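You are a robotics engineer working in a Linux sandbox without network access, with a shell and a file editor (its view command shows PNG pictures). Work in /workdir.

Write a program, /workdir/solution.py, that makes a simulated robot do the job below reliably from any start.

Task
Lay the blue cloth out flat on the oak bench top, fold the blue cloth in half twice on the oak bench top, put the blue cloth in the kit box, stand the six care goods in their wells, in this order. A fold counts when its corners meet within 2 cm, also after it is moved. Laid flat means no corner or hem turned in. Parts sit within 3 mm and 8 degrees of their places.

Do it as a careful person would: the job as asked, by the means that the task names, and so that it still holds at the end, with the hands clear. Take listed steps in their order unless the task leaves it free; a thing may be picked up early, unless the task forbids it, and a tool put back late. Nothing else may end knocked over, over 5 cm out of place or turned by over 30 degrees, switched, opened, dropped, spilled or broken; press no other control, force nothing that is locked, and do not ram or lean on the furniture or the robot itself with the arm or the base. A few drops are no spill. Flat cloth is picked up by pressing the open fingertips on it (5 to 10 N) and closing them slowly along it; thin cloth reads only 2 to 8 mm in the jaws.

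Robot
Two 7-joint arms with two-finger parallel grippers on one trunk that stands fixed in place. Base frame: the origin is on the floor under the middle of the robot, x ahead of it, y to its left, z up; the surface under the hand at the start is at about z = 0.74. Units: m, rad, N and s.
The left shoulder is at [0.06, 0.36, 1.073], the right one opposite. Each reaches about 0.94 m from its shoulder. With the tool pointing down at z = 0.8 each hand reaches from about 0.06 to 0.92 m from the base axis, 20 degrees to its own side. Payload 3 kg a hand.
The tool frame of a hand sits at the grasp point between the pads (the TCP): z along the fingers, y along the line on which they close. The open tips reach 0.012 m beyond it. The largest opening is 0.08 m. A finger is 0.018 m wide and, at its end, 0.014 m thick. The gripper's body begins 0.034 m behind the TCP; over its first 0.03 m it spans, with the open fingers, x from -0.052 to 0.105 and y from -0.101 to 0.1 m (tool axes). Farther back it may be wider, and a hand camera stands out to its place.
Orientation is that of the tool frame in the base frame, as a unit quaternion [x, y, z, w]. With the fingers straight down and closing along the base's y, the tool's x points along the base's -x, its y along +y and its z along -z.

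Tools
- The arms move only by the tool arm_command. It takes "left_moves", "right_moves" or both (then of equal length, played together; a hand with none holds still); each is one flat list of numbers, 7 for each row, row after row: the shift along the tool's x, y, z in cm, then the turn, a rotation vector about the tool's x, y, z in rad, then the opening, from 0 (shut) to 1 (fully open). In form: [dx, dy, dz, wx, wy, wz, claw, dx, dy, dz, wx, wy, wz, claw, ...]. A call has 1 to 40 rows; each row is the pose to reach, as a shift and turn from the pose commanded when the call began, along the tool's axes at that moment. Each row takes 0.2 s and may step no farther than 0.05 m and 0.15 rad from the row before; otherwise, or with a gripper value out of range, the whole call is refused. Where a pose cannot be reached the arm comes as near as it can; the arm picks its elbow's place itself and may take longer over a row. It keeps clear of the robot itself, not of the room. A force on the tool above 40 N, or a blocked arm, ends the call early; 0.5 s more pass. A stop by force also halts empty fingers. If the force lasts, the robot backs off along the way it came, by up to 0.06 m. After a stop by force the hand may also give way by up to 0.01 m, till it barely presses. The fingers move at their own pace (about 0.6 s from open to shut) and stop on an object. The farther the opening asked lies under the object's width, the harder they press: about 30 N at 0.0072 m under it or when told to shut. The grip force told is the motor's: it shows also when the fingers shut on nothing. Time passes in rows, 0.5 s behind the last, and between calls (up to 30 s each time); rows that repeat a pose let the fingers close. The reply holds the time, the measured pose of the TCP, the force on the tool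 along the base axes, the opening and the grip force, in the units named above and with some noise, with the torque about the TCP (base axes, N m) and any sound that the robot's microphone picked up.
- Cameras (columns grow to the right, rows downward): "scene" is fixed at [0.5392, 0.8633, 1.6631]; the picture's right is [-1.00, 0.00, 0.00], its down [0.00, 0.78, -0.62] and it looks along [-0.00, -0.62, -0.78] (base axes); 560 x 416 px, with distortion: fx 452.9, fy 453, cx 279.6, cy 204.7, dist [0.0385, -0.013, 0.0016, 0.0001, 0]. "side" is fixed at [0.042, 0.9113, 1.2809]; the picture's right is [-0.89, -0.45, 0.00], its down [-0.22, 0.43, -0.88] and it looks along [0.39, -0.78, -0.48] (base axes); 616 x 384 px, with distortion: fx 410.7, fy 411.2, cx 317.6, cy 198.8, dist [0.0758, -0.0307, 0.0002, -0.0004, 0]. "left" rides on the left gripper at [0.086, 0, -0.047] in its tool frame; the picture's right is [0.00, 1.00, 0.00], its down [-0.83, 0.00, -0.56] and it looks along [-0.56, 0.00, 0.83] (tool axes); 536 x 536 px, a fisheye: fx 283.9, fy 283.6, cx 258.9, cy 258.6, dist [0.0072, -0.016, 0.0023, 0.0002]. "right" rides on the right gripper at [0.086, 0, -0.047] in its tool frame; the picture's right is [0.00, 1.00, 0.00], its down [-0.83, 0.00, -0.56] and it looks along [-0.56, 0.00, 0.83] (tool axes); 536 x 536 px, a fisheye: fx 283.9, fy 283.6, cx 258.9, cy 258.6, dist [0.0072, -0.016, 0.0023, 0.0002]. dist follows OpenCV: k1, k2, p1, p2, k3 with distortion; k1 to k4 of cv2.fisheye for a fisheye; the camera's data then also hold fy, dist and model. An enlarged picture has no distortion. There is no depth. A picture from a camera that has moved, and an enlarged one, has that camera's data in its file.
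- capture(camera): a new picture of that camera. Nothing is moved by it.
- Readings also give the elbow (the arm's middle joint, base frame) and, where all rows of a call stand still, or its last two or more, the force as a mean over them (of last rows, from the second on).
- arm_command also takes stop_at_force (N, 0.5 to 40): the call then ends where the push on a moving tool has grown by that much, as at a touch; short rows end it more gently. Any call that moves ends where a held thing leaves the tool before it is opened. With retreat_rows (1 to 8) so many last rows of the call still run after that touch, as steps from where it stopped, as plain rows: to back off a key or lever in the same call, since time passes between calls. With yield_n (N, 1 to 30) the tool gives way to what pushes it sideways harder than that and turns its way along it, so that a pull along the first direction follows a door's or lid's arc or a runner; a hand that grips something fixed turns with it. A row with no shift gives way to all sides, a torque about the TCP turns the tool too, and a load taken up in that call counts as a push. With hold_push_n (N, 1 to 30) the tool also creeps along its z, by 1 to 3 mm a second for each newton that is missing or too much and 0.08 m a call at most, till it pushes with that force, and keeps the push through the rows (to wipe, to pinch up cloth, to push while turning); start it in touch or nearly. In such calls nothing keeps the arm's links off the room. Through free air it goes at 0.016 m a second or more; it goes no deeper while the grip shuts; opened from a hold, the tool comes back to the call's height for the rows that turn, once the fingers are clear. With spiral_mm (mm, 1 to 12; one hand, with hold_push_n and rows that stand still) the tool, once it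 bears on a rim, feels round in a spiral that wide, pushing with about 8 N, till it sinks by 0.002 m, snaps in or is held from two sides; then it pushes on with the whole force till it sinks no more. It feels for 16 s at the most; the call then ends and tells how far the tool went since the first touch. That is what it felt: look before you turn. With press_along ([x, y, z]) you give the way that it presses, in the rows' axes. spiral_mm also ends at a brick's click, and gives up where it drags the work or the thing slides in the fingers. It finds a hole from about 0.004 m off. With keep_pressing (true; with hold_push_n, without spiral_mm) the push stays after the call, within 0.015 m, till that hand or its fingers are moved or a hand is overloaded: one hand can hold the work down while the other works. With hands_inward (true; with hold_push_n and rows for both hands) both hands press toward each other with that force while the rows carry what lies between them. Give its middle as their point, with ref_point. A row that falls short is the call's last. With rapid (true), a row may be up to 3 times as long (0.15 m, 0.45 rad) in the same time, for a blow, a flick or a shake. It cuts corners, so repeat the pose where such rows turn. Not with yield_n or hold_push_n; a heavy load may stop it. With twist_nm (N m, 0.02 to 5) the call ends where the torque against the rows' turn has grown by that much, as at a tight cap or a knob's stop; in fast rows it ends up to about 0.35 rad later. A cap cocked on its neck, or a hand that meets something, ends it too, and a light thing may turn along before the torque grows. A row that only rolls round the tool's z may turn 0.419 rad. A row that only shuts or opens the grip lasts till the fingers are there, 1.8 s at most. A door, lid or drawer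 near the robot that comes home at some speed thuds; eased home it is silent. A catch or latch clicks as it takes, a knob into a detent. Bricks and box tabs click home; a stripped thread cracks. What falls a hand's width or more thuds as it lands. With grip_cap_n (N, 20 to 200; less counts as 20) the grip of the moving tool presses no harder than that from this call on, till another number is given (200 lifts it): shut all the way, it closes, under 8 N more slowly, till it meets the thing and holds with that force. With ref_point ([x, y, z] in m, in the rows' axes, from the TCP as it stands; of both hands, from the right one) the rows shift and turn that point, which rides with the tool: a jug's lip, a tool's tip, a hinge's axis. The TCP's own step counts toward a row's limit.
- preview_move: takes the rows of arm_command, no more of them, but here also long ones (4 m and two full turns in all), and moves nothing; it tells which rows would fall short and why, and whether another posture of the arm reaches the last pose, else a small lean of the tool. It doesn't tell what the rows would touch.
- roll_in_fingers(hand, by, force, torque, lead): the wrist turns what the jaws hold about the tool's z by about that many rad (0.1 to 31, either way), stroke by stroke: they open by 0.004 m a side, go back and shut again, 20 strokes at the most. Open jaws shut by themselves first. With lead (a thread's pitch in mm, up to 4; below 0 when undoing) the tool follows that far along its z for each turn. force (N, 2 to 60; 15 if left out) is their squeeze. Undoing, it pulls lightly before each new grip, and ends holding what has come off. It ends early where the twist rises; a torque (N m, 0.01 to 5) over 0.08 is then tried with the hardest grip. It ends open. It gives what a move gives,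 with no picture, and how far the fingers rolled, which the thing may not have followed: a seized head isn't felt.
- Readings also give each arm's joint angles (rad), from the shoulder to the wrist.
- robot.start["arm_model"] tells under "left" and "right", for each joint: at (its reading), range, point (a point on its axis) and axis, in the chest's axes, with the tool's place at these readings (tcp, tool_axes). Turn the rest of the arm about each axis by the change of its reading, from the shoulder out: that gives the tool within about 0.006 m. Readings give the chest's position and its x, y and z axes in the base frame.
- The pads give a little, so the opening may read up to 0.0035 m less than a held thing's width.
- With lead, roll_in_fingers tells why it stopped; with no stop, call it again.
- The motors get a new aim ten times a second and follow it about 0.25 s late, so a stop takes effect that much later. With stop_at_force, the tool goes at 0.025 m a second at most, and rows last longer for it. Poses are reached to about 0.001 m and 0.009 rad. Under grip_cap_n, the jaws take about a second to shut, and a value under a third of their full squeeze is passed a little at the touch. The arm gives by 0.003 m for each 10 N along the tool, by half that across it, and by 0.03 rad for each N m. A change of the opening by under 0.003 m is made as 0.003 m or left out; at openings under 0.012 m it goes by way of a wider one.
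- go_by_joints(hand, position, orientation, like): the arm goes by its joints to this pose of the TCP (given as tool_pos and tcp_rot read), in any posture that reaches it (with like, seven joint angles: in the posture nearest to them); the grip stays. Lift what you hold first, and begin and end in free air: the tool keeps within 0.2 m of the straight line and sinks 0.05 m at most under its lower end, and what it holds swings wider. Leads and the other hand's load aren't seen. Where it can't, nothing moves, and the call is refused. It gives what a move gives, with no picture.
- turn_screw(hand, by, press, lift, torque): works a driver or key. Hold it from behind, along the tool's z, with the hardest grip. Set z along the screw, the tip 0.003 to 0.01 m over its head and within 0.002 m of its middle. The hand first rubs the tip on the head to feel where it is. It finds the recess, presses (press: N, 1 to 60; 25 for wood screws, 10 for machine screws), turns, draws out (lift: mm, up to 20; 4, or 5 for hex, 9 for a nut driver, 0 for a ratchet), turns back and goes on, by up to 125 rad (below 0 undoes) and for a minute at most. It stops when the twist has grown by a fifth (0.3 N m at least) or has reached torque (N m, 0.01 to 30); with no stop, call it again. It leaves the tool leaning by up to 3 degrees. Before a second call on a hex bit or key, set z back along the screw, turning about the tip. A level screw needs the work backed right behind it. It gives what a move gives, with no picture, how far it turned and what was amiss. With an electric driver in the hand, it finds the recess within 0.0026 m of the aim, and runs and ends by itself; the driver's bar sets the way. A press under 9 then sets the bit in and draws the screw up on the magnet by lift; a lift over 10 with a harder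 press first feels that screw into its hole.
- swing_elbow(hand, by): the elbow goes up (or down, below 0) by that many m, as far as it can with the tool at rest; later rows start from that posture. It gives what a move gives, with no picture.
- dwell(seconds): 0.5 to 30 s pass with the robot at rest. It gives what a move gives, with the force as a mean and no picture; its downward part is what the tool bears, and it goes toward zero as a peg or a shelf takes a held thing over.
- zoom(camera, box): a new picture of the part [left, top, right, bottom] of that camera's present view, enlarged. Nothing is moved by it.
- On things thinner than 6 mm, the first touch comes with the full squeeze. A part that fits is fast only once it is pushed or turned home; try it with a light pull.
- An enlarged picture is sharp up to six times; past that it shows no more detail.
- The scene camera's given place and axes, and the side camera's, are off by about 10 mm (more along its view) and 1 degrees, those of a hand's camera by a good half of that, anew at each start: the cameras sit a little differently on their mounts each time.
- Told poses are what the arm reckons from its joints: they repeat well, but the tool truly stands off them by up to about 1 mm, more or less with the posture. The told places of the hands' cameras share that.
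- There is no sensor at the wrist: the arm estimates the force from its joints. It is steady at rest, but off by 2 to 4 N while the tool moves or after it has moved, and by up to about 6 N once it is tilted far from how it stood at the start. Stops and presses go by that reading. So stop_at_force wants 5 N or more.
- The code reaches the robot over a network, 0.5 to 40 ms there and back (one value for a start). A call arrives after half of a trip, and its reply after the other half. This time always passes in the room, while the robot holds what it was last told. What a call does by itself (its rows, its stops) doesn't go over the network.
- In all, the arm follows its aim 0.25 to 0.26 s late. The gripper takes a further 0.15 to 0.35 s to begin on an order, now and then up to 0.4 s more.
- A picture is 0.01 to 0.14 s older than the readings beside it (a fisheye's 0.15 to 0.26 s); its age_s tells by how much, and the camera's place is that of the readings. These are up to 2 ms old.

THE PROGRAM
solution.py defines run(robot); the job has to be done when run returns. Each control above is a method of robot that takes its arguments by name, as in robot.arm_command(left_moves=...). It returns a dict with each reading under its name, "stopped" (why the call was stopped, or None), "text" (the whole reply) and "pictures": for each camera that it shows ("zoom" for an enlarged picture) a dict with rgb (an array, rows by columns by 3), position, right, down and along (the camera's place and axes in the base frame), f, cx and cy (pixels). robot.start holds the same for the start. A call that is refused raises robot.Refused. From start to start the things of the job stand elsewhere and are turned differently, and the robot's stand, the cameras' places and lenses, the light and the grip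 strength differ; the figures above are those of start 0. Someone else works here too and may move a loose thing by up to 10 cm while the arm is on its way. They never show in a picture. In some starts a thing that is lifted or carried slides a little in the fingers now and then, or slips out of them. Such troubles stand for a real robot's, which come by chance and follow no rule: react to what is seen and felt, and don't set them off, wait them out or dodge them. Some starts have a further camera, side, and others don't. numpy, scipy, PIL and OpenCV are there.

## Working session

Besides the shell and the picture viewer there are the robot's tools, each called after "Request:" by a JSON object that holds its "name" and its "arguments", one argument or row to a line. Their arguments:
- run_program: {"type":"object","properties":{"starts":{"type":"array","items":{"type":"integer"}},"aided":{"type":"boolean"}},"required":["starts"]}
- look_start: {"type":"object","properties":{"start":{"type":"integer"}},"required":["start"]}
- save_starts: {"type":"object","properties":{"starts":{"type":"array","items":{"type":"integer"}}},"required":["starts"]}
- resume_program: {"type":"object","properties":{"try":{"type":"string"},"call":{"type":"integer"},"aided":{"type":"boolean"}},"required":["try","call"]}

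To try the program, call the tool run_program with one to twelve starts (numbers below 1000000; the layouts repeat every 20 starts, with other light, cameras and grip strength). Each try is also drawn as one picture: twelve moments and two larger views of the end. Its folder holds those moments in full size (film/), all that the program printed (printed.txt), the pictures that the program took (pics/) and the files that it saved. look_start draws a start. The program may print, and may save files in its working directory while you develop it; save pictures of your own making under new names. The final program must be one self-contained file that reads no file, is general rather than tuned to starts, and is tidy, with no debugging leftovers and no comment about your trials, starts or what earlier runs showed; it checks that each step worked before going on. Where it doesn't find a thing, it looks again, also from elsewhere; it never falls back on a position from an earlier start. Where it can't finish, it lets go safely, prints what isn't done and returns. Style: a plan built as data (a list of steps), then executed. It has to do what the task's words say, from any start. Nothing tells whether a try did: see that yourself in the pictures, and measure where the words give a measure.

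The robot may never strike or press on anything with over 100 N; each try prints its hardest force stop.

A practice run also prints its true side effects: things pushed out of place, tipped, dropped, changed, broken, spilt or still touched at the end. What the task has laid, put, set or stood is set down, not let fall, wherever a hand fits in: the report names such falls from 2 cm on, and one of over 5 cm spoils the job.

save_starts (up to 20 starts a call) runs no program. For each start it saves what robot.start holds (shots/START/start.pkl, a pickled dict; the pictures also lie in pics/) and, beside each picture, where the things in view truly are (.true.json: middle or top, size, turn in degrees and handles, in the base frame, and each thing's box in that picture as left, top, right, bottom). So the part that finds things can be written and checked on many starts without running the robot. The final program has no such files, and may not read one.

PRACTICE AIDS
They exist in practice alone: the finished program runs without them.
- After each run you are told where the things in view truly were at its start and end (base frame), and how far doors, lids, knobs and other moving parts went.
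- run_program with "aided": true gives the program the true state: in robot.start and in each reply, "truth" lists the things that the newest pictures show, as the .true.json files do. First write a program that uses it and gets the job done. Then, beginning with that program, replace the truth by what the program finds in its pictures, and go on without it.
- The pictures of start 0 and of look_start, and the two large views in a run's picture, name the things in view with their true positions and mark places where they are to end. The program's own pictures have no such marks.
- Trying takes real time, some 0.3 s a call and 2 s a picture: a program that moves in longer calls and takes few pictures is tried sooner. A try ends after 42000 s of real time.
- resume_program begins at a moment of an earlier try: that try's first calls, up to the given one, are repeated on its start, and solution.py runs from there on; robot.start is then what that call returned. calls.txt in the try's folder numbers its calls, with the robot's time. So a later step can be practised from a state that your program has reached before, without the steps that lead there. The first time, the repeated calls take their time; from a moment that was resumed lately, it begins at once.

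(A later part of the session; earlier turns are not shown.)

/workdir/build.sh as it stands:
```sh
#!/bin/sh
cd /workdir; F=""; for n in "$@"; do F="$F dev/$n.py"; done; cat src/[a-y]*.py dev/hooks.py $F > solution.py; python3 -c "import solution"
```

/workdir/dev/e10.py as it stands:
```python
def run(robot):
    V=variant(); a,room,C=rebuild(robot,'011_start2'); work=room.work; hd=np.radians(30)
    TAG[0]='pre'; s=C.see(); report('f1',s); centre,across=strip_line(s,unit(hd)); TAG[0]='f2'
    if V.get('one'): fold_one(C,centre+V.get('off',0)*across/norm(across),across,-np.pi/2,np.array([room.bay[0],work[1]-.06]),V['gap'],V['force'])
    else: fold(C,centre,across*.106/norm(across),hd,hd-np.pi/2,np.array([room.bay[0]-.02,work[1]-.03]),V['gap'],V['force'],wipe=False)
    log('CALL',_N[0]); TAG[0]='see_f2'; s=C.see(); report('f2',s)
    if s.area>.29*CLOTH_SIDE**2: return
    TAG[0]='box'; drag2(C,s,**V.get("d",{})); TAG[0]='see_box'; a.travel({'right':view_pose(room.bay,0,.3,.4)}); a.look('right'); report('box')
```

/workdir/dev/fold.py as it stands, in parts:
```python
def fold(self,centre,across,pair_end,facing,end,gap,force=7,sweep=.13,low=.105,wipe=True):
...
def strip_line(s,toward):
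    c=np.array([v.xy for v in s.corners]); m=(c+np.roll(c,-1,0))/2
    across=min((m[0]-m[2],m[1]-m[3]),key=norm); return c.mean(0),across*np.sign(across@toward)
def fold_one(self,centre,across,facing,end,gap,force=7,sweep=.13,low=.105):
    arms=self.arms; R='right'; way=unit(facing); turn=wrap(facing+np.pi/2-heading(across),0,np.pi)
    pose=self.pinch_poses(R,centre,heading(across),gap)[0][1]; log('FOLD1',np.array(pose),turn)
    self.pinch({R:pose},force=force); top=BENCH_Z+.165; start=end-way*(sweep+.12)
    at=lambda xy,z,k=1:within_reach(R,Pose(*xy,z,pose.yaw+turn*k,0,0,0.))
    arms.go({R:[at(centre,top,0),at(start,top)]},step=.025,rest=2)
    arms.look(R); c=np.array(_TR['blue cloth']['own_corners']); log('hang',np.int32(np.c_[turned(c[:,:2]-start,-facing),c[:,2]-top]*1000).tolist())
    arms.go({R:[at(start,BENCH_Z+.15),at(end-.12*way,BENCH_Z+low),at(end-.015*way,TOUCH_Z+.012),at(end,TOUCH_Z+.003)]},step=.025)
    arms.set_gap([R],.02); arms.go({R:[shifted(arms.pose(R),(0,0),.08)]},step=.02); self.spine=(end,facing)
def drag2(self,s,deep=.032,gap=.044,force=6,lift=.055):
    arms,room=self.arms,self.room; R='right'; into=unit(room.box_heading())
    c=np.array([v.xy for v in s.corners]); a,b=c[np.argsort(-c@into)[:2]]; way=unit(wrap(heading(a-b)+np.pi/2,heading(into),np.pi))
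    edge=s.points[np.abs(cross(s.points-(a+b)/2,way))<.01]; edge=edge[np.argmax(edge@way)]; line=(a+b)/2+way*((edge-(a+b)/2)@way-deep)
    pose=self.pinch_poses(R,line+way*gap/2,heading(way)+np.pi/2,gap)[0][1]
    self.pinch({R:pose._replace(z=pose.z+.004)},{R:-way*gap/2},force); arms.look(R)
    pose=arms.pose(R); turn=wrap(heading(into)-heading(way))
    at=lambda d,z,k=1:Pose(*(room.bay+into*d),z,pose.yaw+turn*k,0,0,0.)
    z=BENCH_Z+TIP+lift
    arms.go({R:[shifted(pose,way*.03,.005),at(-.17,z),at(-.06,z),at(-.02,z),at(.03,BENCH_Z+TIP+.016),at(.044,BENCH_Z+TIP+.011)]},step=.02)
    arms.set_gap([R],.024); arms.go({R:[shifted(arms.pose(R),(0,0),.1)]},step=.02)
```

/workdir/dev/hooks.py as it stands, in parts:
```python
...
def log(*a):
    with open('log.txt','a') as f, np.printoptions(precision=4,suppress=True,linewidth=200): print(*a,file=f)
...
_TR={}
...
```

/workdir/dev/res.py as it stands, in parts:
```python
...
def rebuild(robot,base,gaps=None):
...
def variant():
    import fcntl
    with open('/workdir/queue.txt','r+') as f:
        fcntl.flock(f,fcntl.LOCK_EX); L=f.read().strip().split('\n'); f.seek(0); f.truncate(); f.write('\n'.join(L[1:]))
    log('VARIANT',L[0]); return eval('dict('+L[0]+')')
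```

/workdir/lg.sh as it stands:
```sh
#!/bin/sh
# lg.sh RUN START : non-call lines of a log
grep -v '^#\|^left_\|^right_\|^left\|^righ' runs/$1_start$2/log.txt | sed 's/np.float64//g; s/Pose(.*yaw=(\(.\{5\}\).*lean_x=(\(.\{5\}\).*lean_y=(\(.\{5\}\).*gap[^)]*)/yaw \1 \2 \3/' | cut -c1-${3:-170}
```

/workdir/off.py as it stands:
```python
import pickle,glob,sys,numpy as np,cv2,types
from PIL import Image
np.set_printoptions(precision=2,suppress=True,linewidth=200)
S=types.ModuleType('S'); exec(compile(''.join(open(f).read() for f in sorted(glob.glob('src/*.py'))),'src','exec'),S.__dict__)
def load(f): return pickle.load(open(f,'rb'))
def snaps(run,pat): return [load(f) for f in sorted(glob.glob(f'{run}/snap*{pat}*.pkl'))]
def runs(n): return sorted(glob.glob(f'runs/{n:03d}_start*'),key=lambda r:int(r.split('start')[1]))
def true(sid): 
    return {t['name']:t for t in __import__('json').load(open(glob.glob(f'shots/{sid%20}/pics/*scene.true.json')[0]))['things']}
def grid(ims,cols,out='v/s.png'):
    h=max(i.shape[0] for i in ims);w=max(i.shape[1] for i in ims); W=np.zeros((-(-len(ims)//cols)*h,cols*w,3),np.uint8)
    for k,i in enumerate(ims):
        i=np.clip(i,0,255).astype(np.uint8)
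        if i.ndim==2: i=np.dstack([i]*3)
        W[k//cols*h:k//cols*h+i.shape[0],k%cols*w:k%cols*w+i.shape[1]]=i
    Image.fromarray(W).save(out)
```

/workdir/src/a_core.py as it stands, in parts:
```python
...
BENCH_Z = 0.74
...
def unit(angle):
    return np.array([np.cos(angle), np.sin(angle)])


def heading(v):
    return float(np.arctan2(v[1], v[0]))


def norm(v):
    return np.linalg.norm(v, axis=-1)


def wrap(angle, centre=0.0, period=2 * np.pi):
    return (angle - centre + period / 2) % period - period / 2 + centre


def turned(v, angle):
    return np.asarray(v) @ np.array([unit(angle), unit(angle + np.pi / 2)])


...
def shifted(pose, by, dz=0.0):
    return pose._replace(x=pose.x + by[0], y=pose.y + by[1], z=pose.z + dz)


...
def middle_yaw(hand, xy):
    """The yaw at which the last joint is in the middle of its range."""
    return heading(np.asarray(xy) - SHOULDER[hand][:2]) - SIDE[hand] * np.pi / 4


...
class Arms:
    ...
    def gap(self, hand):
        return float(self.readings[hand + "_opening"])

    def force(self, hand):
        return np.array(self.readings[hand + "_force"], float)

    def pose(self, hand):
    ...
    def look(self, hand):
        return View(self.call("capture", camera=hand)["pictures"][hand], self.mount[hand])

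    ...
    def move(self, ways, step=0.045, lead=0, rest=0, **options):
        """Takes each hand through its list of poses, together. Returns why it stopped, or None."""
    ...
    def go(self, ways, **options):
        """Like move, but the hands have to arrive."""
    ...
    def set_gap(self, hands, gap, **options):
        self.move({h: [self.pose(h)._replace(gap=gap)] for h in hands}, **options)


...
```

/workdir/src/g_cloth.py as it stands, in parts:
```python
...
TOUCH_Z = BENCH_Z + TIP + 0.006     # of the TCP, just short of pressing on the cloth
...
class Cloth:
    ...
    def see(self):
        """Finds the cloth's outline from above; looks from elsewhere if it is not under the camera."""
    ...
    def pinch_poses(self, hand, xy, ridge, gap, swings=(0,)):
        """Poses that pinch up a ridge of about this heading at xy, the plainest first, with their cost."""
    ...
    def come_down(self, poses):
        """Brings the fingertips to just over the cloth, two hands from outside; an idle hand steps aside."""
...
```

Request:
{"name": "resume_program", "arguments": {
  "try": "014_start2",
  "call": 78,
  "aided": true
}}

```text
start 2: the program crashed; ended at 148 s after 7 calls; force stops 0; side effects: kit cloth is still touched; picture: runs/018_start2/film.png
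truly, at the start (base frame, m): blue cloth middle [0.53, 0.279, 0.759], its own corners [[0.459, 0.334, 0.76], [0.521, 0.277, 0.74], [0.5, 0.222, 0.742], [0.576, 0.364, 0.741]], 26% lying open; oak bench top top [0.59, -0.09, 0.74], turned -90.0 degrees; kit box top [0.5, -0.268, 0.744], turned -90.0 degrees; teal wash bottle middle [0.283, -0.321, 0.775], turned 44.0 degrees; yellow wax stick middle [0.377, -0.058, 0.768], turned -34.0 degrees; pink polish jar middle [0.299, -0.205, 0.761], turned 108.0 degrees; red dusting brush middle [0.355, -0.404, 0.768], turned 11.0 degrees; green silk reel middle [0.36, -0.578, 0.763], turned 87.0 degrees; purple pearl vial middle [0.33, -0.513, 0.765], turned -81.0 degrees; navy kit box middle [0.5, -0.32, 0.753], turned -90.0 degrees
truly, at the end (base frame, m): blue cloth middle [0.518, 0.073, 0.748], its own corners [[0.517, 0.204, 0.741], [0.627, -0.001, 0.741], [0.628, 0.007, 0.741], [0.52, 0.205, 0.741]], 40% lying open; oak bench top top [0.59, -0.09, 0.74], turned -90.0 degrees; kit box top [0.5, -0.268, 0.744], turned -90.0 degrees; teal wash bottle middle [0.283, -0.321, 0.775], turned 44.0 degrees; yellow wax stick middle [0.511, -0.538, 0.768], turned -98.0 degrees; pink polish jar middle [0.299, -0.205, 0.761], turned 108.0 degrees; red dusting brush middle [0.355, -0.404, 0.768], turned 11.0 degrees; green silk reel middle [0.36, -0.578, 0.763], turned 87.0 degrees; purple pearl vial middle [0.33, -0.513, 0.765], turned -81.0 degrees; purple seed bead jar middle [0.875, 0.23, 0.782], turned -81.0 degrees; navy kit box middle [0.5, -0.32, 0.753], turned -90.0 degrees; green seed bead jar middle [0.885, 0.32, 0.782], turned -90.0 degrees
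Traceback (most recent call last):
  File "solution.py", line 1271, in run
    if V.get('one'): fold_one(C,centre+V.get('off',0)*across/norm(across),across,-np.pi/2,np.array([room.bay[0],work[1]-.06]),V['gap'],V['force'])
                     ~~~~~~~~^^^^^^^^^^^^^^^^^^^^^^^^^^^^^^^^^^^^^^^^^^^^^^^^^^^^^^^^^^^^^^^^^^^^^^^^^^^^^^^^^^^^^^^^^^^^^^^^^^^^^^^^^^^^^^^^^^^^^
  File "solution.py", line 1251, in fold_one
    self.pinch({R:pose},force=force); top=BENCH_Z+.165; start=end-way*(sweep+.12)
    ~~~~~~~~~~^^^^^^^^^^^^^^^^^^^^^^
  File "solution.py", line 979, in pinch
    arms.go({h: [shifted(arms.pose(h), (0, 0), 0.03)] for h in poses}, lead=1)
    ~~~~~~~^^^^^^^^^^^^^^^^^^^^^^^^^^^^^^^^^^^^^^^^^^^^^^^^^^^^^^^^^^^^^^^^^^^
  File "solution.py", line 300, in go
    raise Trouble(f"the {hand} hand fell short")
<run_path>.Trouble: the right hand fell short
```

Request:
{"name": "resume_program", "arguments": {
  "try": "014_start2",
  "call": 78,
  "aided": true
}}

```text
start 2: the program ran to its end; ended at 189 s after 25 calls; force stops 0; side effects: none; picture: runs/019_start2/film.png
truly, at the start (base frame, m): blue cloth middle [0.53, 0.279, 0.759], its own corners [[0.459, 0.334, 0.76], [0.521, 0.277, 0.74], [0.5, 0.222, 0.742], [0.576, 0.364, 0.741]], 26% lying open; oak bench top top [0.59, -0.09, 0.74], turned -90.0 degrees; kit box top [0.5, -0.268, 0.744], turned -90.0 degrees; teal wash bottle middle [0.283, -0.321, 0.775], turned 44.0 degrees; yellow wax stick middle [0.377, -0.058, 0.768], turned -34.0 degrees; pink polish jar middle [0.299, -0.205, 0.761], turned 108.0 degrees; red dusting brush middle [0.355, -0.404, 0.768], turned 11.0 degrees; green silk reel middle [0.36, -0.578, 0.763], turned 87.0 degrees; purple pearl vial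 middle [0.33, -0.513, 0.765], turned -81.0 degrees; navy kit box middle [0.5, -0.32, 0.753], turned -90.0 degrees
truly, at the end (base frame, m): blue cloth middle [0.509, -0.267, 0.75], its own corners [[0.58, -0.203, 0.749], [0.571, -0.2, 0.753], [0.545, -0.213, 0.744], [0.578, -0.2, 0.754]], 24% lying open; oak bench top top [0.59, -0.09, 0.74], turned -90.0 degrees; kit box top [0.5, -0.268, 0.744], turned -90.0 degrees; teal wash bottle middle [0.283, -0.321, 0.775], turned 44.0 degrees; yellow wax stick middle [0.511, -0.538, 0.768], turned -98.0 degrees; pink polish jar middle [0.299, -0.205, 0.761], turned 108.0 degrees; red dusting brush middle [0.355, -0.404, 0.768], turned 11.0 degrees; green silk reel middle [0.36, -0.578, 0.763], turned 87.0 degrees; purple pearl vial middle [0.33, -0.513, 0.765], turned -81.0 degrees; navy kit box middle [0.5, -0.32, 0.753], turned -90.0 degrees
```

Request:
{"name": "resume_program", "arguments": {
  "try": "014_start2",
  "call": 78,
  "aided": true
}}

```text
start 2: the program ran to its end; ended at 188 s after 25 calls; force stops 0; side effects: none; picture: runs/020_start2/film.png
truly, at the start (base frame, m): blue cloth middle [0.53, 0.279, 0.759], its own corners [[0.459, 0.334, 0.76], [0.521, 0.277, 0.74], [0.5, 0.222, 0.742], [0.576, 0.364, 0.741]], 26% lying open; oak bench top top [0.59, -0.09, 0.74], turned -90.0 degrees; kit box top [0.5, -0.268, 0.744], turned -90.0 degrees; teal wash bottle middle [0.283, -0.321, 0.775], turned 44.0 degrees; yellow wax stick middle [0.377, -0.058, 0.768], turned -34.0 degrees; pink polish jar middle [0.299, -0.205, 0.761], turned 108.0 degrees; red dusting brush middle [0.355, -0.404, 0.768], turned 11.0 degrees; green silk reel middle [0.36, -0.578, 0.763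], turned 87.0 degrees; purple pearl vial middle [0.33, -0.513, 0.765], turned -81.0 degrees; navy kit box middle [0.5, -0.32, 0.753], turned -90.0 degrees
truly, at the end (base frame, m): blue cloth middle [0.508, -0.255, 0.747], its own corners [[0.575, -0.184, 0.746], [0.567, -0.181, 0.746], [0.579, -0.198, 0.745], [0.577, -0.185, 0.746]], 25% lying open; oak bench top top [0.59, -0.09, 0.74], turned -90.0 degrees; kit box top [0.5, -0.268, 0.744], turned -90.0 degrees; teal wash bottle middle [0.283, -0.321, 0.775], turned 44.0 degrees; yellow wax stick middle [0.511, -0.538, 0.768], turned -98.0 degrees; pink polish jar middle [0.299, -0.205, 0.761], turned 108.0 degrees; red dusting brush middle [0.355, -0.404, 0.768], turned 11.0 degrees; green silk reel middle [0.36, -0.578, 0.763], turned 87.0 degrees; purple pearl vial middle [0.33, -0.513, 0.765], turned -81.0 degrees; navy kit box middle [0.5, -0.32, 0.753], turned -90.0 degrees
```

```bash
cd /workdir; for r in 018 019 020; do ./lg.sh $r 2 250 | grep -v 'FOLD\|SHAPE f1'; done; python3 t14.py 4 300 018/2:3,4,6,7 019/2:3,4,6,7 020/2:3,4,6,7
```

```text
VARIANT one=1,gap=.072,force=30
VARIANT one=1,gap=.072,force=18,off=.025,d=dict(force=14)
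pinched {'right': 0.0029}
hang [[0, 65, -111], [12, 53, -119], [37, 52, -101], [-16, 54, -122]]
CALL 12
SHAPE f2 area 0.255 frame [146 149] miss 9 | open 0.25 top 0.769 [12 43 51 10 52  7] [[16, 2], [4, 6], [-31, -19], [10, 11]]
pinched {'right': 0.0029}
SHAPE box | open 0.24 top 0.771 [10 30 36  6 36  7] [[12, 1], [3, 4], [-23, -9], [10, 4]]
VARIANT one=1,gap=.08,force=18,off=.012,d=dict(deep=.02,gap=.034)
pinched {'right': 0.0032}
hang [[-4, 53, -131], [-1, 51, -131], [11, 58, -109], [-11, 57, -130]]
CALL 12
SHAPE f2 area 0.262 frame [146 150] miss 5 | open 0.26 top 0.759 [10 31 26  3 26 13] [[1, 6], [-9, 8], [6, -20], [4, 6]]
pinched {'right': 0.0025}
SHAPE box | open 0.25 top 0.763 [ 8 20 13  2 14 10] [[0, 3], [-8, 6], [4, -11], [2, 2]]
```

View /workdir/v/s.png

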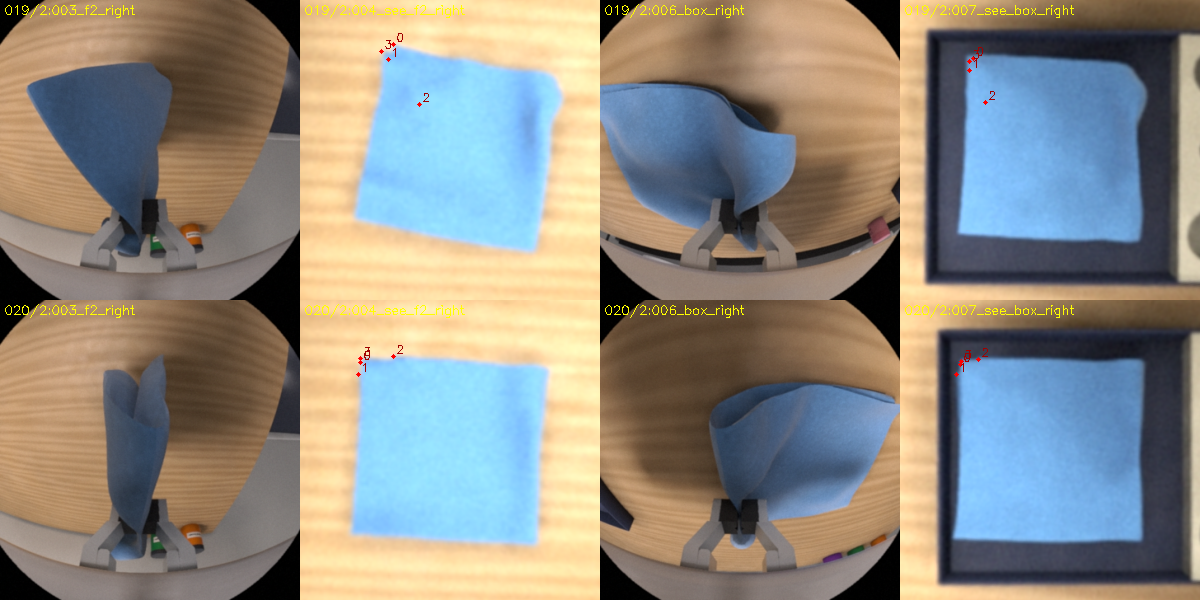

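```bash
cd /workdir && python3 - <<'E'
s=open('src/g_cloth.py').read()
s=s.replace("""        arms.go({h: [shifted(arms.pose(h), (0, 0), 0.03)] for h in poses}, lead=1)
""","""        arms.move({h: [shifted(arms.pose(h), (0, 0), 0.03)] for h in poses}, lead=1)
""")
open('src/g_cloth.py','w').write(s)
s=open('dev/fold.py').read()
s=s.replace("def fold_one(self,centre,across,facing,end,gap,force=7,sweep=.13,low=.105):","def fold_one(self,centre,across,facing,end,gap,force=7,sweep=.16,low=.095,stroke=0,roll=0):")
s=s.replace("""    arms.go({R:[at(start,BENCH_Z+.15),at(end-.12*way,BENCH_Z+low),at(end-.015*way,TOUCH_Z+.012),at(end,TOUCH_Z+.003)]},step=.025)
    arms.set_gap([R],.02); arms.go""","""    lean=lambda p,k:p._replace(lean_x=p.lean_x-way[0]*k,lean_y=p.lean_y-way[1]*k)
    if roll:
        h=BENCH_Z+.103*np.sin(roll)-.034*np.cos(roll)+.012
        arms.go({R:[at(start,BENCH_Z+.15),lean(at(end-.12*way,BENCH_Z+low),roll),lean(at(end-.02*way,h),roll),lean(at(end,h),roll)]},step=.025)
        arms.set_gap([R],.016); arms.go({R:[shifted(arms.pose(R),way*.02,.005),shifted(arms.pose(R),way*.05,.05)]},step=.015); self.spine=(end,facing); return
    arms.go({R:[at(start,BENCH_Z+.15),at(end-.12*way,BENCH_Z+low),at(end-.015*way,TOUCH_Z+.012),at(end,TOUCH_Z+.003)]},step=.025)
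    arms.set_gap([R],.02)
    if stroke:
        arms.move({R:[shifted(arms.pose(R),way*stroke)]},step=.003,lead=7,hold_push_n=4)
    arms.go""")
open('dev/fold.py','w').write(s)
E
sed -i "s/V\['gap'\],V\['force'\])$/V['gap'],V['force'],**V.get('f',{}))/" dev/e10.py; sed -i 's/def drag2(self,s,deep=.032,gap=.044/def drag2(self,s,deep=.022,gap=.034/' dev/fold.py; ./build.sh res fold e10; printf "one=1,gap=.072,force=28,f=dict(stroke=.008)\none=1,gap=.058,force=28\none=1,gap=.072,force=28,f=dict(roll=.7)\n" > queue.txt; grep -n "V.get('f'" dev/e10.py | wc -l
```

```text
1
```

Request:
{"name": "resume_program", "arguments": {
  "try": "014_start2",
  "call": 78,
  "aided": true
}}

```text
start 2: the program ran to its end; ended at 190 s after 26 calls; force stops 0; side effects: none; picture: runs/021_start2/film.png
truly, at the start (base frame, m): blue cloth middle [0.53, 0.279, 0.759], its own corners [[0.459, 0.334, 0.76], [0.521, 0.277, 0.74], [0.5, 0.222, 0.742], [0.576, 0.364, 0.741]], 26% lying open; oak bench top top [0.59, -0.09, 0.74], turned -90.0 degrees; kit box top [0.5, -0.268, 0.744], turned -90.0 degrees; teal wash bottle middle [0.283, -0.321, 0.775], turned 44.0 degrees; yellow wax stick middle [0.377, -0.058, 0.768], turned -34.0 degrees; pink polish jar middle [0.299, -0.205, 0.761], turned 108.0 degrees; red dusting brush middle [0.355, -0.404, 0.768], turned 11.0 degrees; green silk reel middle [0.36, -0.578, 0.763], turned 87.0 degrees; purple pearl vial middle [0.33, -0.513, 0.765], turned -81.0 degrees; navy kit box middle [0.5, -0.32, 0.753], turned -90.0 degrees
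truly, at the end (base frame, m): blue cloth middle [0.498, -0.251, 0.748], its own corners [[0.561, -0.176, 0.749], [0.531, -0.176, 0.768], [0.555, -0.179, 0.746], [0.561, -0.178, 0.749]], 26% lying open; oak bench top top [0.59, -0.09, 0.74], turned -90.0 degrees; kit box top [0.5, -0.268, 0.744], turned -90.0 degrees; teal wash bottle middle [0.283, -0.321, 0.775], turned 44.0 degrees; yellow wax stick middle [0.511, -0.538, 0.768], turned -98.0 degrees; pink polish jar middle [0.299, -0.205, 0.761], turned 108.0 degrees; red dusting brush middle [0.355, -0.404, 0.768], turned 11.0 degrees; green silk reel middle [0.36, -0.578, 0.763], turned 87.0 degrees; purple pearl vial middle [0.33, -0.513, 0.765], turned -81.0 degrees; navy kit box middle [0.5, -0.32, 0.753], turned -90.0 degrees
```

Request:
{"name": "resume_program", "arguments": {
  "try": "014_start2",
  "call": 78,
  "aided": true
}}

```text
start 2: the program ran to its end; ended at 186 s after 25 calls; force stops 0; side effects: none; picture: runs/022_start2/film.png
truly, at the start (base frame, m): blue cloth middle [0.53, 0.279, 0.759], its own corners [[0.459, 0.334, 0.76], [0.521, 0.277, 0.74], [0.5, 0.222, 0.742], [0.576, 0.364, 0.741]], 26% lying open; oak bench top top [0.59, -0.09, 0.74], turned -90.0 degrees; kit box top [0.5, -0.268, 0.744], turned -90.0 degrees; teal wash bottle middle [0.283, -0.321, 0.775], turned 44.0 degrees; yellow wax stick middle [0.377, -0.058, 0.768], turned -34.0 degrees; pink polish jar middle [0.299, -0.205, 0.761], turned 108.0 degrees; red dusting brush middle [0.355, -0.404, 0.768], turned 11.0 degrees; green silk reel middle [0.36, -0.578, 0.763], turned 87.0 degrees; purple pearl vial middle [0.33, -0.513, 0.765], turned -81.0 degrees; navy kit box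 middle [0.5, -0.32, 0.753], turned -90.0 degrees
truly, at the end (base frame, m): blue cloth middle [0.5, -0.246, 0.748], its own corners [[0.554, -0.173, 0.772], [0.548, -0.173, 0.772], [0.57, -0.189, 0.749], [0.57, -0.183, 0.75]], 26% lying open; oak bench top top [0.59, -0.09, 0.74], turned -90.0 degrees; kit box top [0.5, -0.268, 0.744], turned -90.0 degrees; teal wash bottle middle [0.283, -0.321, 0.775], turned 44.0 degrees; yellow wax stick middle [0.511, -0.538, 0.768], turned -98.0 degrees; pink polish jar middle [0.299, -0.205, 0.761], turned 108.0 degrees; red dusting brush middle [0.355, -0.404, 0.768], turned 11.0 degrees; green silk reel middle [0.36, -0.578, 0.763], turned 87.0 degrees; purple pearl vial middle [0.33, -0.513, 0.765], turned -81.0 degrees; navy kit box middle [0.5, -0.32, 0.753], turned -90.0 degrees
```

Request:
{"name": "resume_program", "arguments": {
  "try": "014_start2",
  "call": 78,
  "aided": true
}}

```text
start 2: the program ran to its end; ended at 186 s after 25 calls; force stops 0; side effects: none; picture: runs/023_start2/film.png
truly, at the start (base frame, m): blue cloth middle [0.53, 0.279, 0.759], its own corners [[0.459, 0.334, 0.76], [0.521, 0.277, 0.74], [0.5, 0.222, 0.742], [0.576, 0.364, 0.741]], 26% lying open; oak bench top top [0.59, -0.09, 0.74], turned -90.0 degrees; kit box top [0.5, -0.268, 0.744], turned -90.0 degrees; teal wash bottle middle [0.283, -0.321, 0.775], turned 44.0 degrees; yellow wax stick middle [0.377, -0.058, 0.768], turned -34.0 degrees; pink polish jar middle [0.299, -0.205, 0.761], turned 108.0 degrees; red dusting brush middle [0.355, -0.404, 0.768], turned 11.0 degrees; green silk reel middle [0.36, -0.578, 0.763], turned 87.0 degrees; purple pearl vial middle [0.33, -0.513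, 0.765], turned -81.0 degrees; navy kit box middle [0.5, -0.32, 0.753], turned -90.0 degrees
truly, at the end (base frame, m): blue cloth middle [0.506, -0.248, 0.747], its own corners [[0.575, -0.176, 0.759], [0.558, -0.176, 0.762], [0.568, -0.186, 0.748], [0.579, -0.187, 0.752]], 27% lying open; oak bench top top [0.59, -0.09, 0.74], turned -90.0 degrees; kit box top [0.5, -0.268, 0.744], turned -90.0 degrees; teal wash bottle middle [0.283, -0.321, 0.775], turned 44.0 degrees; yellow wax stick middle [0.511, -0.538, 0.768], turned -98.0 degrees; pink polish jar middle [0.299, -0.205, 0.761], turned 108.0 degrees; red dusting brush middle [0.355, -0.404, 0.768], turned 11.0 degrees; green silk reel middle [0.36, -0.578, 0.763], turned 87.0 degrees; purple pearl vial middle [0.33, -0.513, 0.765], turned -81.0 degrees; navy kit box middle [0.5, -0.32, 0.753], turned -90.0 degrees
```

```bash
cd /workdir; for r in 021 022 023; do ./lg.sh $r 2 250 | grep -v 'FOLD\|SHAPE f1'; done; python3 t14.py 6 250 021/2:3,4,7 022/2:3,4,7 023/2:3,4,7; grep hold_push runs/021_start2/log.txt | cut -c1-200
```

```text
VARIANT one=1,gap=.072,force=28,f=dict(stroke=.008)
pinched {'right': 0.0032}
hang [[0, 65, -129], [-7, 35, -149], [12, 53, -132], [-21, 60, -132]]
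CALL 13
SHAPE f2 area 0.27 frame [154 159] miss 19 | open 0.27 top 0.761 [35 32  9  4  8 30] [[10, -4], [-20, 14], [3, -9], [7, -1]]
pinched {'right': 0.0022}
SHAPE box | open 0.26 top 0.769 [35 32  6  2  7 35] [[9, 1], [-21, 1], [3, -2], [9, -1]]
VARIANT one=1,gap=.058,force=28
pinched {'right': 0.0025}
hang [[6, 47, -144], [9, 51, -146], [44, 45, -124], [8, 65, -128]]
CALL 12
SHAPE f2 area 0.262 frame [146 155] miss 13 | open 0.26 top 0.763 [ 5 36 20 13 34 17] [[-4, 11], [-10, 11], [10, -21], [4, -1]]
pinched {'right': 0.0022}
SHAPE box | open 0.26 top 0.772 [ 6 35  6 28 32 32] [[-6, 7], [-12, 7], [9, -10], [9, -4]]
VARIANT one=1,gap=.072,force=28,f=dict(roll=.7)
pinched {'right': 0.0032}
hang [[-26, 58, -130], [-11, 46, -138], [24, 52, -128], [-38, 56, -129]]
CALL 12
SHAPE f2 area 0.252 frame [145 154] miss 13 | open 0.25 top 0.77 [20 15 23  2 24 20] [[10, 2], [-9, 6], [-11, -9], [10, 0]]
pinched {'right': 0.0022}
SHAPE box | open 0.27 top 0.764 [17 19 11 13 16 25] [[5, 5], [-12, 5], [-2, -5], [9, -6]]
#6  n=16 {'hold_push_n': 28} real=99 clk=152.9 R=[0.5197, 0.072, 0.7534, 0.5404, 0.0119, 0.0095] F=[-0.7, -1.4, 28.8] o=0.005 g=8.9
#12  n=10 {'hold_push_n': 4} real=208 clk=165.2 R=[0.5042, 0.0119, 0.7551, 0.004, 0.0, 0.0] F=[-0.5, 0.7, 1.2] o=0.0205 g=0.0
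#19  n=16 {'hold_push_n': 6} real=258 clk=179.3 R=[0.5075, 0.0099, 0.7546, 0.1181, 0.006, 0.0004] F=[0.3, -1.0, 6.4] o=0.0025 g=3.6
```

View /workdir/v/s.png

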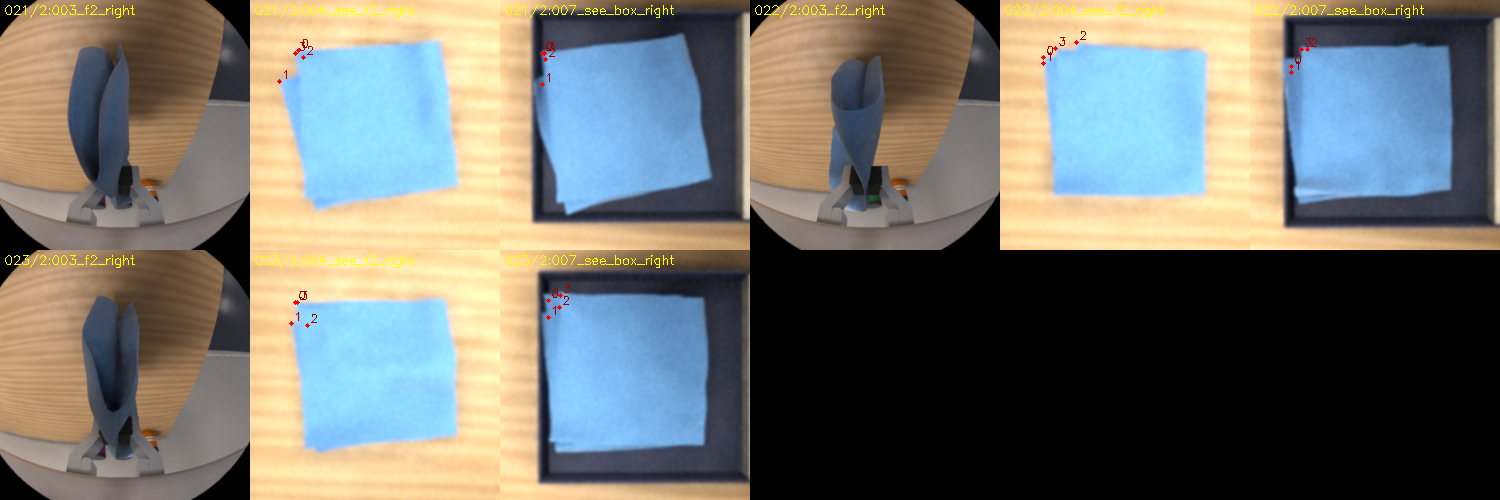

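```bash
cd /workdir && cat > dev/e11.py <<'E'
def run(robot):
    a,room,C=rebuild(robot,'011_start2'); R='right'; hd=np.radians(30)
    TAG[0]='pre'; s=C.see(); centre,across=strip_line(s,unit(hd)); TAG[0]='p'
    def hems(tag):
        a.look(R); c=np.array(_TR['blue cloth']['own_corners'])[:,:2]; u=turned(c-centre,-heading(across))*1000
        log(tag,'gap',a.gap(R),'inner',np.round(u[[0,1],1],1),'outer',np.round(u[[3,2],1],1),'F',a.force(R)[2],'clk',a.readings['clock'])
    pose=C.pinch_poses(R,centre+.04*across/norm(across),heading(across),.072)[0][1]
    if unit(pose.yaw)@across>0: pose=pose._replace(yaw=wrap(pose.yaw+np.pi,middle_yaw(R,centre)))
    C.come_down({R:pose}); hems('begin')
    for force,n in((18,8),(18,1),(6,8),(6,1),(28,1),(12,20)):
        for g0,g1 in((.072,.03),(.03,.072)):
            p=pose._replace(z=a.pose(R).z)
            a.move({R:[p._replace(gap=g0+(g1-g0)*k) for k in np.linspace(0,1,n+1)]},lead=5,rest=4,hold_push_n=force); hems(f'{force}N n={n}')
E
./build.sh res fold e11
```

```text
(no output)
```

Request:
{"name": "resume_program", "arguments": {
  "try": "014_start2",
  "call": 78,
  "aided": true
}}

```text
start 2: the program ran to its end; ended at 203 s after 30 calls; force stops 0; side effects: kit cloth is still touched; picture: runs/024_start2/film.png
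truly, at the start (base frame, m): blue cloth middle [0.53, 0.279, 0.759], its own corners [[0.459, 0.334, 0.76], [0.521, 0.277, 0.74], [0.5, 0.222, 0.742], [0.576, 0.364, 0.741]], 26% lying open; oak bench top top [0.59, -0.09, 0.74], turned -90.0 degrees; kit box top [0.5, -0.268, 0.744], turned -90.0 degrees; teal wash bottle middle [0.283, -0.321, 0.775], turned 44.0 degrees; yellow wax stick middle [0.377, -0.058, 0.768], turned -34.0 degrees; pink polish jar middle [0.299, -0.205, 0.761], turned 108.0 degrees; red dusting brush middle [0.355, -0.404, 0.768], turned 11.0 degrees; green silk reel middle [0.36, -0.578, 0.763], turned 87.0 degrees; purple pearl vial middle [0.33, -0.513, 0.765], turned -81.0 degrees; navy kit box middle [0.5, -0.32, 0.753], turned -90.0 degrees
truly, at the end (base frame, m): blue cloth middle [0.518, 0.074, 0.742], its own corners [[0.505, 0.23, 0.741], [0.645, -0.018, 0.741], [0.645, -0.011, 0.741], [0.507, 0.232, 0.741]], 51% lying open; oak bench top top [0.59, -0.09, 0.74], turned -90.0 degrees; kit box top [0.5, -0.268, 0.744], turned -90.0 degrees; teal wash bottle middle [0.283, -0.321, 0.775], turned 44.0 degrees; yellow wax stick middle [0.511, -0.538, 0.768], turned -98.0 degrees; pink polish jar middle [0.299, -0.205, 0.761], turned 108.0 degrees; red dusting brush middle [0.355, -0.404, 0.768], turned 11.0 degrees; green silk reel middle [0.36, -0.578, 0.763], turned 87.0 degrees; purple pearl vial middle [0.33, -0.513, 0.765], turned -81.0 degrees; purple seed bead jar middle [0.875, 0.23, 0.782], turned -81.0 degrees; green seed bead jar middle [0.885, 0.32, 0.782], turned -90.0 degrees
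```

```bash
cd /workdir; ./lg.sh 024 2 250; python3 - <<'E'
from off import *
ims=[]
for n in (3,4,5,6,8,10,12,14):
    f=glob.glob(f'runs/024_start2/snap{n:03d}*')
    if f: d=load(f[0]); im=np.asarray(d['pic']['rgb'])[180:480,110:410]; ims.append(cv2.resize(np.clip(im*1.6,0,255).astype(np.uint8),(380,380),interpolation=cv2.INTER_CUBIC))
grid(ims,4)
E
```

```text
begin gap 0.072 inner [ 144.6 -143.9] outer [ 144.2 -137.6] F 1.8 clk 144.0
18N n=8 gap 0.0306 inner [ 122.5 -120.4] outer [ 122.7 -113.5] F 20.1 clk 149.0
18N n=8 gap 0.0716 inner [ 143.5 -142.2] outer [ 144.2 -135.3] F 19.6 clk 155.0
18N n=1 gap 0.0284 inner [ 121.3 -120.2] outer [ 122.  -112.8] F 17.7 clk 158.4
18N n=1 gap 0.0716 inner [ 144.  -142.2] outer [ 144.2 -135.3] F 16.9 clk 161.8
6N n=8 gap 0.0292 inner [ 119.6 -120.7] outer [ 118.4 -114.2] F 7.0 clk 167.8
6N n=8 gap 0.0713 inner [ 143.9 -141.4] outer [ 144.1 -135.3] F 6.4 clk 172.2
6N n=1 gap 0.0295 inner [ 121.5 -120.7] outer [ 120.3 -114.2] F 6.1 clk 175.6
6N n=1 gap 0.0713 inner [ 142.5 -141.9] outer [ 142.7 -135.3] F 5.5 clk 179.0
28N n=1 gap 0.031 inner [ 124.6 -120.9] outer [ 123.4 -114.4] F 28.5 clk 182.4
28N n=1 gap 0.0709 inner [ 142.5 -142.4] outer [ 142.7 -135. ] F 27.2 clk 185.8
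12N n=20 gap 0.0295 inner [ 121.1 -120.2] outer [ 120.4 -113.7] F 12.3 clk 195.6
12N n=20 gap 0.0716 inner [ 142.5 -142.2] outer [ 143.2 -136.2] F 11.2 clk 202.8
```

View /workdir/v/s.png

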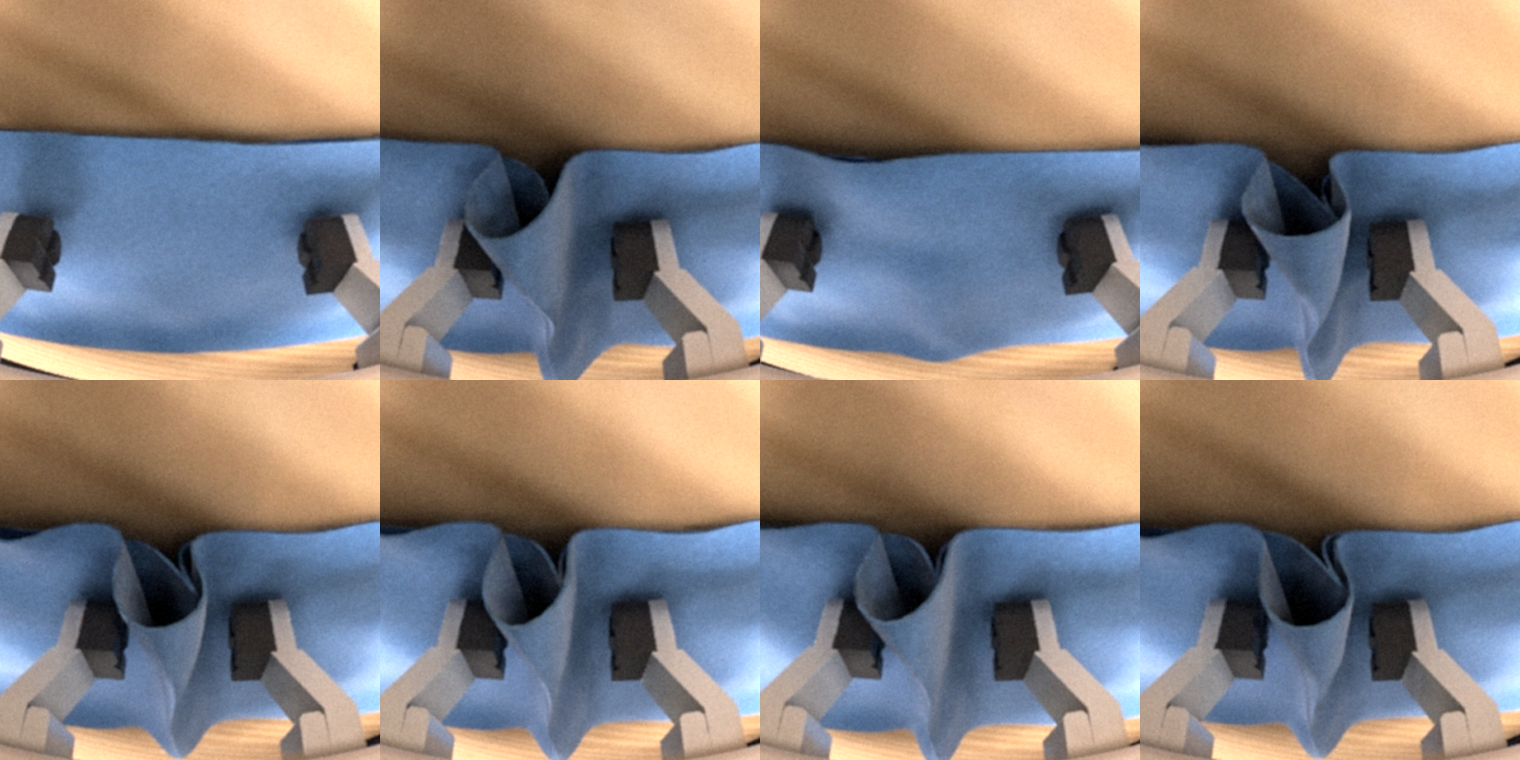

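```bash
cd /workdir && cat > dev/e11.py <<'E'
def run(robot):
    V=variant(); a,room,C=rebuild(robot,'011_start2'); R='right'; hd=np.radians(30)
    TAG[0]='pre'; s=C.see(); centre,across=strip_line(s,unit(hd)); TAG[0]='p'
    def hems(tag):
        a.look(R); c=np.array(_TR['blue cloth']['own_corners']); u=turned(c[:,:2]-centre,-heading(across))*1000
        log(tag,'gap',a.gap(R),a.readings['right_gripper_force'],'inner',np.round(u[[0,1],1],1),'outer',np.round(u[[3,2],1],1),'z',np.int32((c[[0,1,3,2],2]-a.pose(R).z)*1000),'F',a.force(R)[2],'clk',a.readings['clock'])
    pose=C.pinch_poses(R,centre+V['off']*across/norm(across),heading(across),.072)[0][1]
    if unit(pose.yaw)@across>0: pose=pose._replace(yaw=wrap(pose.yaw+np.pi,middle_yaw(R,centre)))
    C.come_down({R:pose}); g0=.072
    for g1 in V['gaps']:
        p=pose._replace(z=a.pose(R).z)
        a.move({R:[p._replace(gap=g1)]},lead=4,rest=8,hold_push_n=7); hems(g1)
    for z in(.775,.80,.84):
        a.move({R:[a.pose(R)._replace(z=z)]},step=.012,rest=2); hems(z)
    a.move({R:[a.pose(R)]},rest=15); hems('wait')
E
./build.sh res fold e11; printf "off=.045,gaps=(.014,.007,0.)\noff=.045,gaps=(.014,.005)\n" > queue.txt
```

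```text
(no output)
```

Request:
{"name": "resume_program", "arguments": {
  "try": "014_start2",
  "call": 78,
  "aided": true
}}

```text
start 2: the program ran to its end; ended at 162 s after 19 calls; force stops 0; side effects: kit cloth is still touched; picture: runs/025_start2/film.png
truly, at the start (base frame, m): blue cloth middle [0.53, 0.279, 0.759], its own corners [[0.459, 0.334, 0.76], [0.521, 0.277, 0.74], [0.5, 0.222, 0.742], [0.576, 0.364, 0.741]], 26% lying open; oak bench top top [0.59, -0.09, 0.74], turned -90.0 degrees; kit box top [0.5, -0.268, 0.744], turned -90.0 degrees; teal wash bottle middle [0.283, -0.321, 0.775], turned 44.0 degrees; yellow wax stick middle [0.377, -0.058, 0.768], turned -34.0 degrees; pink polish jar middle [0.299, -0.205, 0.761], turned 108.0 degrees; red dusting brush middle [0.355, -0.404, 0.768], turned 11.0 degrees; green silk reel middle [0.36, -0.578, 0.763], turned 87.0 degrees; purple pearl vial middle [0.33, -0.513, 0.765], turned -81.0 degrees; navy kit box middle [0.5, -0.32, 0.753], turned -90.0 degrees
truly, at the end (base frame, m): blue cloth middle [0.537, 0.082, 0.78], its own corners [[0.58, 0.169, 0.741], [0.631, 0.094, 0.741], [0.623, 0.112, 0.749], [0.587, 0.156, 0.745]], 28% lying open; oak bench top top [0.59, -0.09, 0.74], turned -90.0 degrees; kit box top [0.5, -0.268, 0.744], turned -90.0 degrees; teal wash bottle middle [0.283, -0.321, 0.775], turned 44.0 degrees; yellow wax stick middle [0.511, -0.538, 0.768], turned -98.0 degrees; pink polish jar middle [0.299, -0.205, 0.761], turned 108.0 degrees; red dusting brush middle [0.355, -0.404, 0.768], turned 11.0 degrees; green silk reel middle [0.36, -0.578, 0.763], turned 87.0 degrees; purple pearl vial middle [0.33, -0.513, 0.765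], turned -81.0 degrees; purple seed bead jar middle [0.875, 0.23, 0.782], turned -81.0 degrees; green seed bead jar middle [0.885, 0.32, 0.782], turned -90.0 degrees
```

Request:
{"name": "resume_program", "arguments": {
  "try": "014_start2",
  "call": 78,
  "aided": true
}}

```text
start 2: the program ran to its end; ended at 159 s after 17 calls; force stops 0; side effects: none; picture: runs/026_start2/film.png
truly, at the start (base frame, m): blue cloth middle [0.53, 0.279, 0.759], its own corners [[0.459, 0.334, 0.76], [0.521, 0.277, 0.74], [0.5, 0.222, 0.742], [0.576, 0.364, 0.741]], 26% lying open; oak bench top top [0.59, -0.09, 0.74], turned -90.0 degrees; kit box top [0.5, -0.268, 0.744], turned -90.0 degrees; teal wash bottle middle [0.283, -0.321, 0.775], turned 44.0 degrees; yellow wax stick middle [0.377, -0.058, 0.768], turned -34.0 degrees; pink polish jar middle [0.299, -0.205, 0.761], turned 108.0 degrees; red dusting brush middle [0.355, -0.404, 0.768], turned 11.0 degrees; green silk reel middle [0.36, -0.578, 0.763], turned 87.0 degrees; purple pearl vial middle [0.33, -0.513, 0.765], turned -81.0 degrees; navy kit box middle [0.5, -0.32, 0.753], turned -90.0 degrees
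truly, at the end (base frame, m): blue cloth middle [0.541, 0.08, 0.747], its own corners [[0.577, 0.189, 0.741], [0.646, 0.07, 0.741], [0.637, 0.094, 0.741], [0.59, 0.179, 0.741]], 36% lying open; oak bench top top [0.59, -0.09, 0.74], turned -90.0 degrees; kit box top [0.5, -0.268, 0.744], turned -90.0 degrees; teal wash bottle middle [0.283, -0.321, 0.775], turned 44.0 degrees; yellow wax stick middle [0.511, -0.538, 0.768], turned -98.0 degrees; pink polish jar middle [0.299, -0.205, 0.761], turned 108.0 degrees; red dusting brush middle [0.355, -0.404, 0.768], turned 11.0 degrees; green silk reel middle [0.36, -0.578, 0.763], turned 87.0 degrees; purple pearl vial middle [0.33, -0.513, 0.765], turned -81.0 degrees; purple seed bead jar middle [0.875, 0.23, 0.782], turned -81.0 degrees; green seed bead jar middle [0.885, 0.32, 0.782], turned -90.0 degrees
```

```bash
cd /workdir; ./lg.sh 025 2 250; ./lg.sh 026 2 250; python3 - <<'E'
from off import *
ims=[]
for r,ns in (('025',(3,4,5,6,7,9)),('026',(4,5,6,8))):
  for n in ns:
    f=glob.glob(f'runs/{r}_start2/snap{n:03d}*')
    if f: d=load(f[0]); im=np.asarray(d['pic']['rgb'])[250:490,140:380]; ims.append(cv2.resize(np.clip(im*1.8,0,255).astype(np.uint8),(310,310),interpolation=cv2.INTER_CUBIC))
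grid(ims,5)
E
```

```text
VARIANT off=.045,gaps=(.014,.007,0.)
0.014 gap 0.0137 1.2 inner [ 116.7 -116.9] outer [ 108.2 -103. ] z [-12 -12 -12 -12] F 6.7 clk 147.1
0.007 gap 0.0068 2.3 inner [ 114.7 -111.2] outer [102.5 -94.5] z [-12 -12 -12 -12] F 7.3 clk 150.3
0.0 gap 0.0029 26.9 inner [ 112.8 -105.3] outer [100.6 -84.3] z [-12 -12 -12 -12] F 6.5 clk 153.5
0.775 gap 0.0029 26.8 inner [110.9 -99.6] outer [ 98.8 -79. ] z [-30 -30 -30 -30] F 1.2 clk 154.9
0.8 gap 0.0029 27.0 inner [ 93.8 -79.8] outer [ 79.9 -59.1] z [-58 -58 -58 -58] F 0.2 clk 156.5
0.84 gap 0.0029 27.3 inner [ 51.8 -38.7] outer [ 37.1 -19.1] z [-99 -99 -95 -91] F 0.1 clk 158.3
wait gap 0.0029 26.8 inner [ 51.8 -38.7] outer [ 37.1 -19.1] z [-99 -99 -95 -91] F 0.1 clk 162.1
VARIANT off=.045,gaps=(.014,.005)
0.014 gap 0.0137 1.4 inner [ 118.3 -111.9] outer [ 108.7 -101.4] z [-12 -12 -12 -12] F 5.2 clk 147.1
0.005 gap 0.005 0.4 inner [ 111.1 -106.7] outer [ 99.8 -89.7] z [-13 -13 -13 -13] F 7.0 clk 150.3
0.775 gap 0.005 0.2 inner [ 111.1 -107.7] outer [101.2 -89.9] z [-30 -30 -30 -30] F 0.4 clk 151.7
0.8 gap 0.005 0.4 inner [ 99.  -95.2] outer [ 86.8 -72. ] z [-59 -59 -59 -59] F -0.3 clk 153.3
0.84 gap 0.005 0.1 inner [ 70.6 -67. ] outer [ 55.4 -41.7] z [-98 -98 -98 -98] F 1.7 clk 155.1
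wait gap 0.005 0.1 inner [ 70.6 -67. ] outer [ 55.4 -41.7] z [-98 -98 -98 -98] F 1.7 clk 158.9
```

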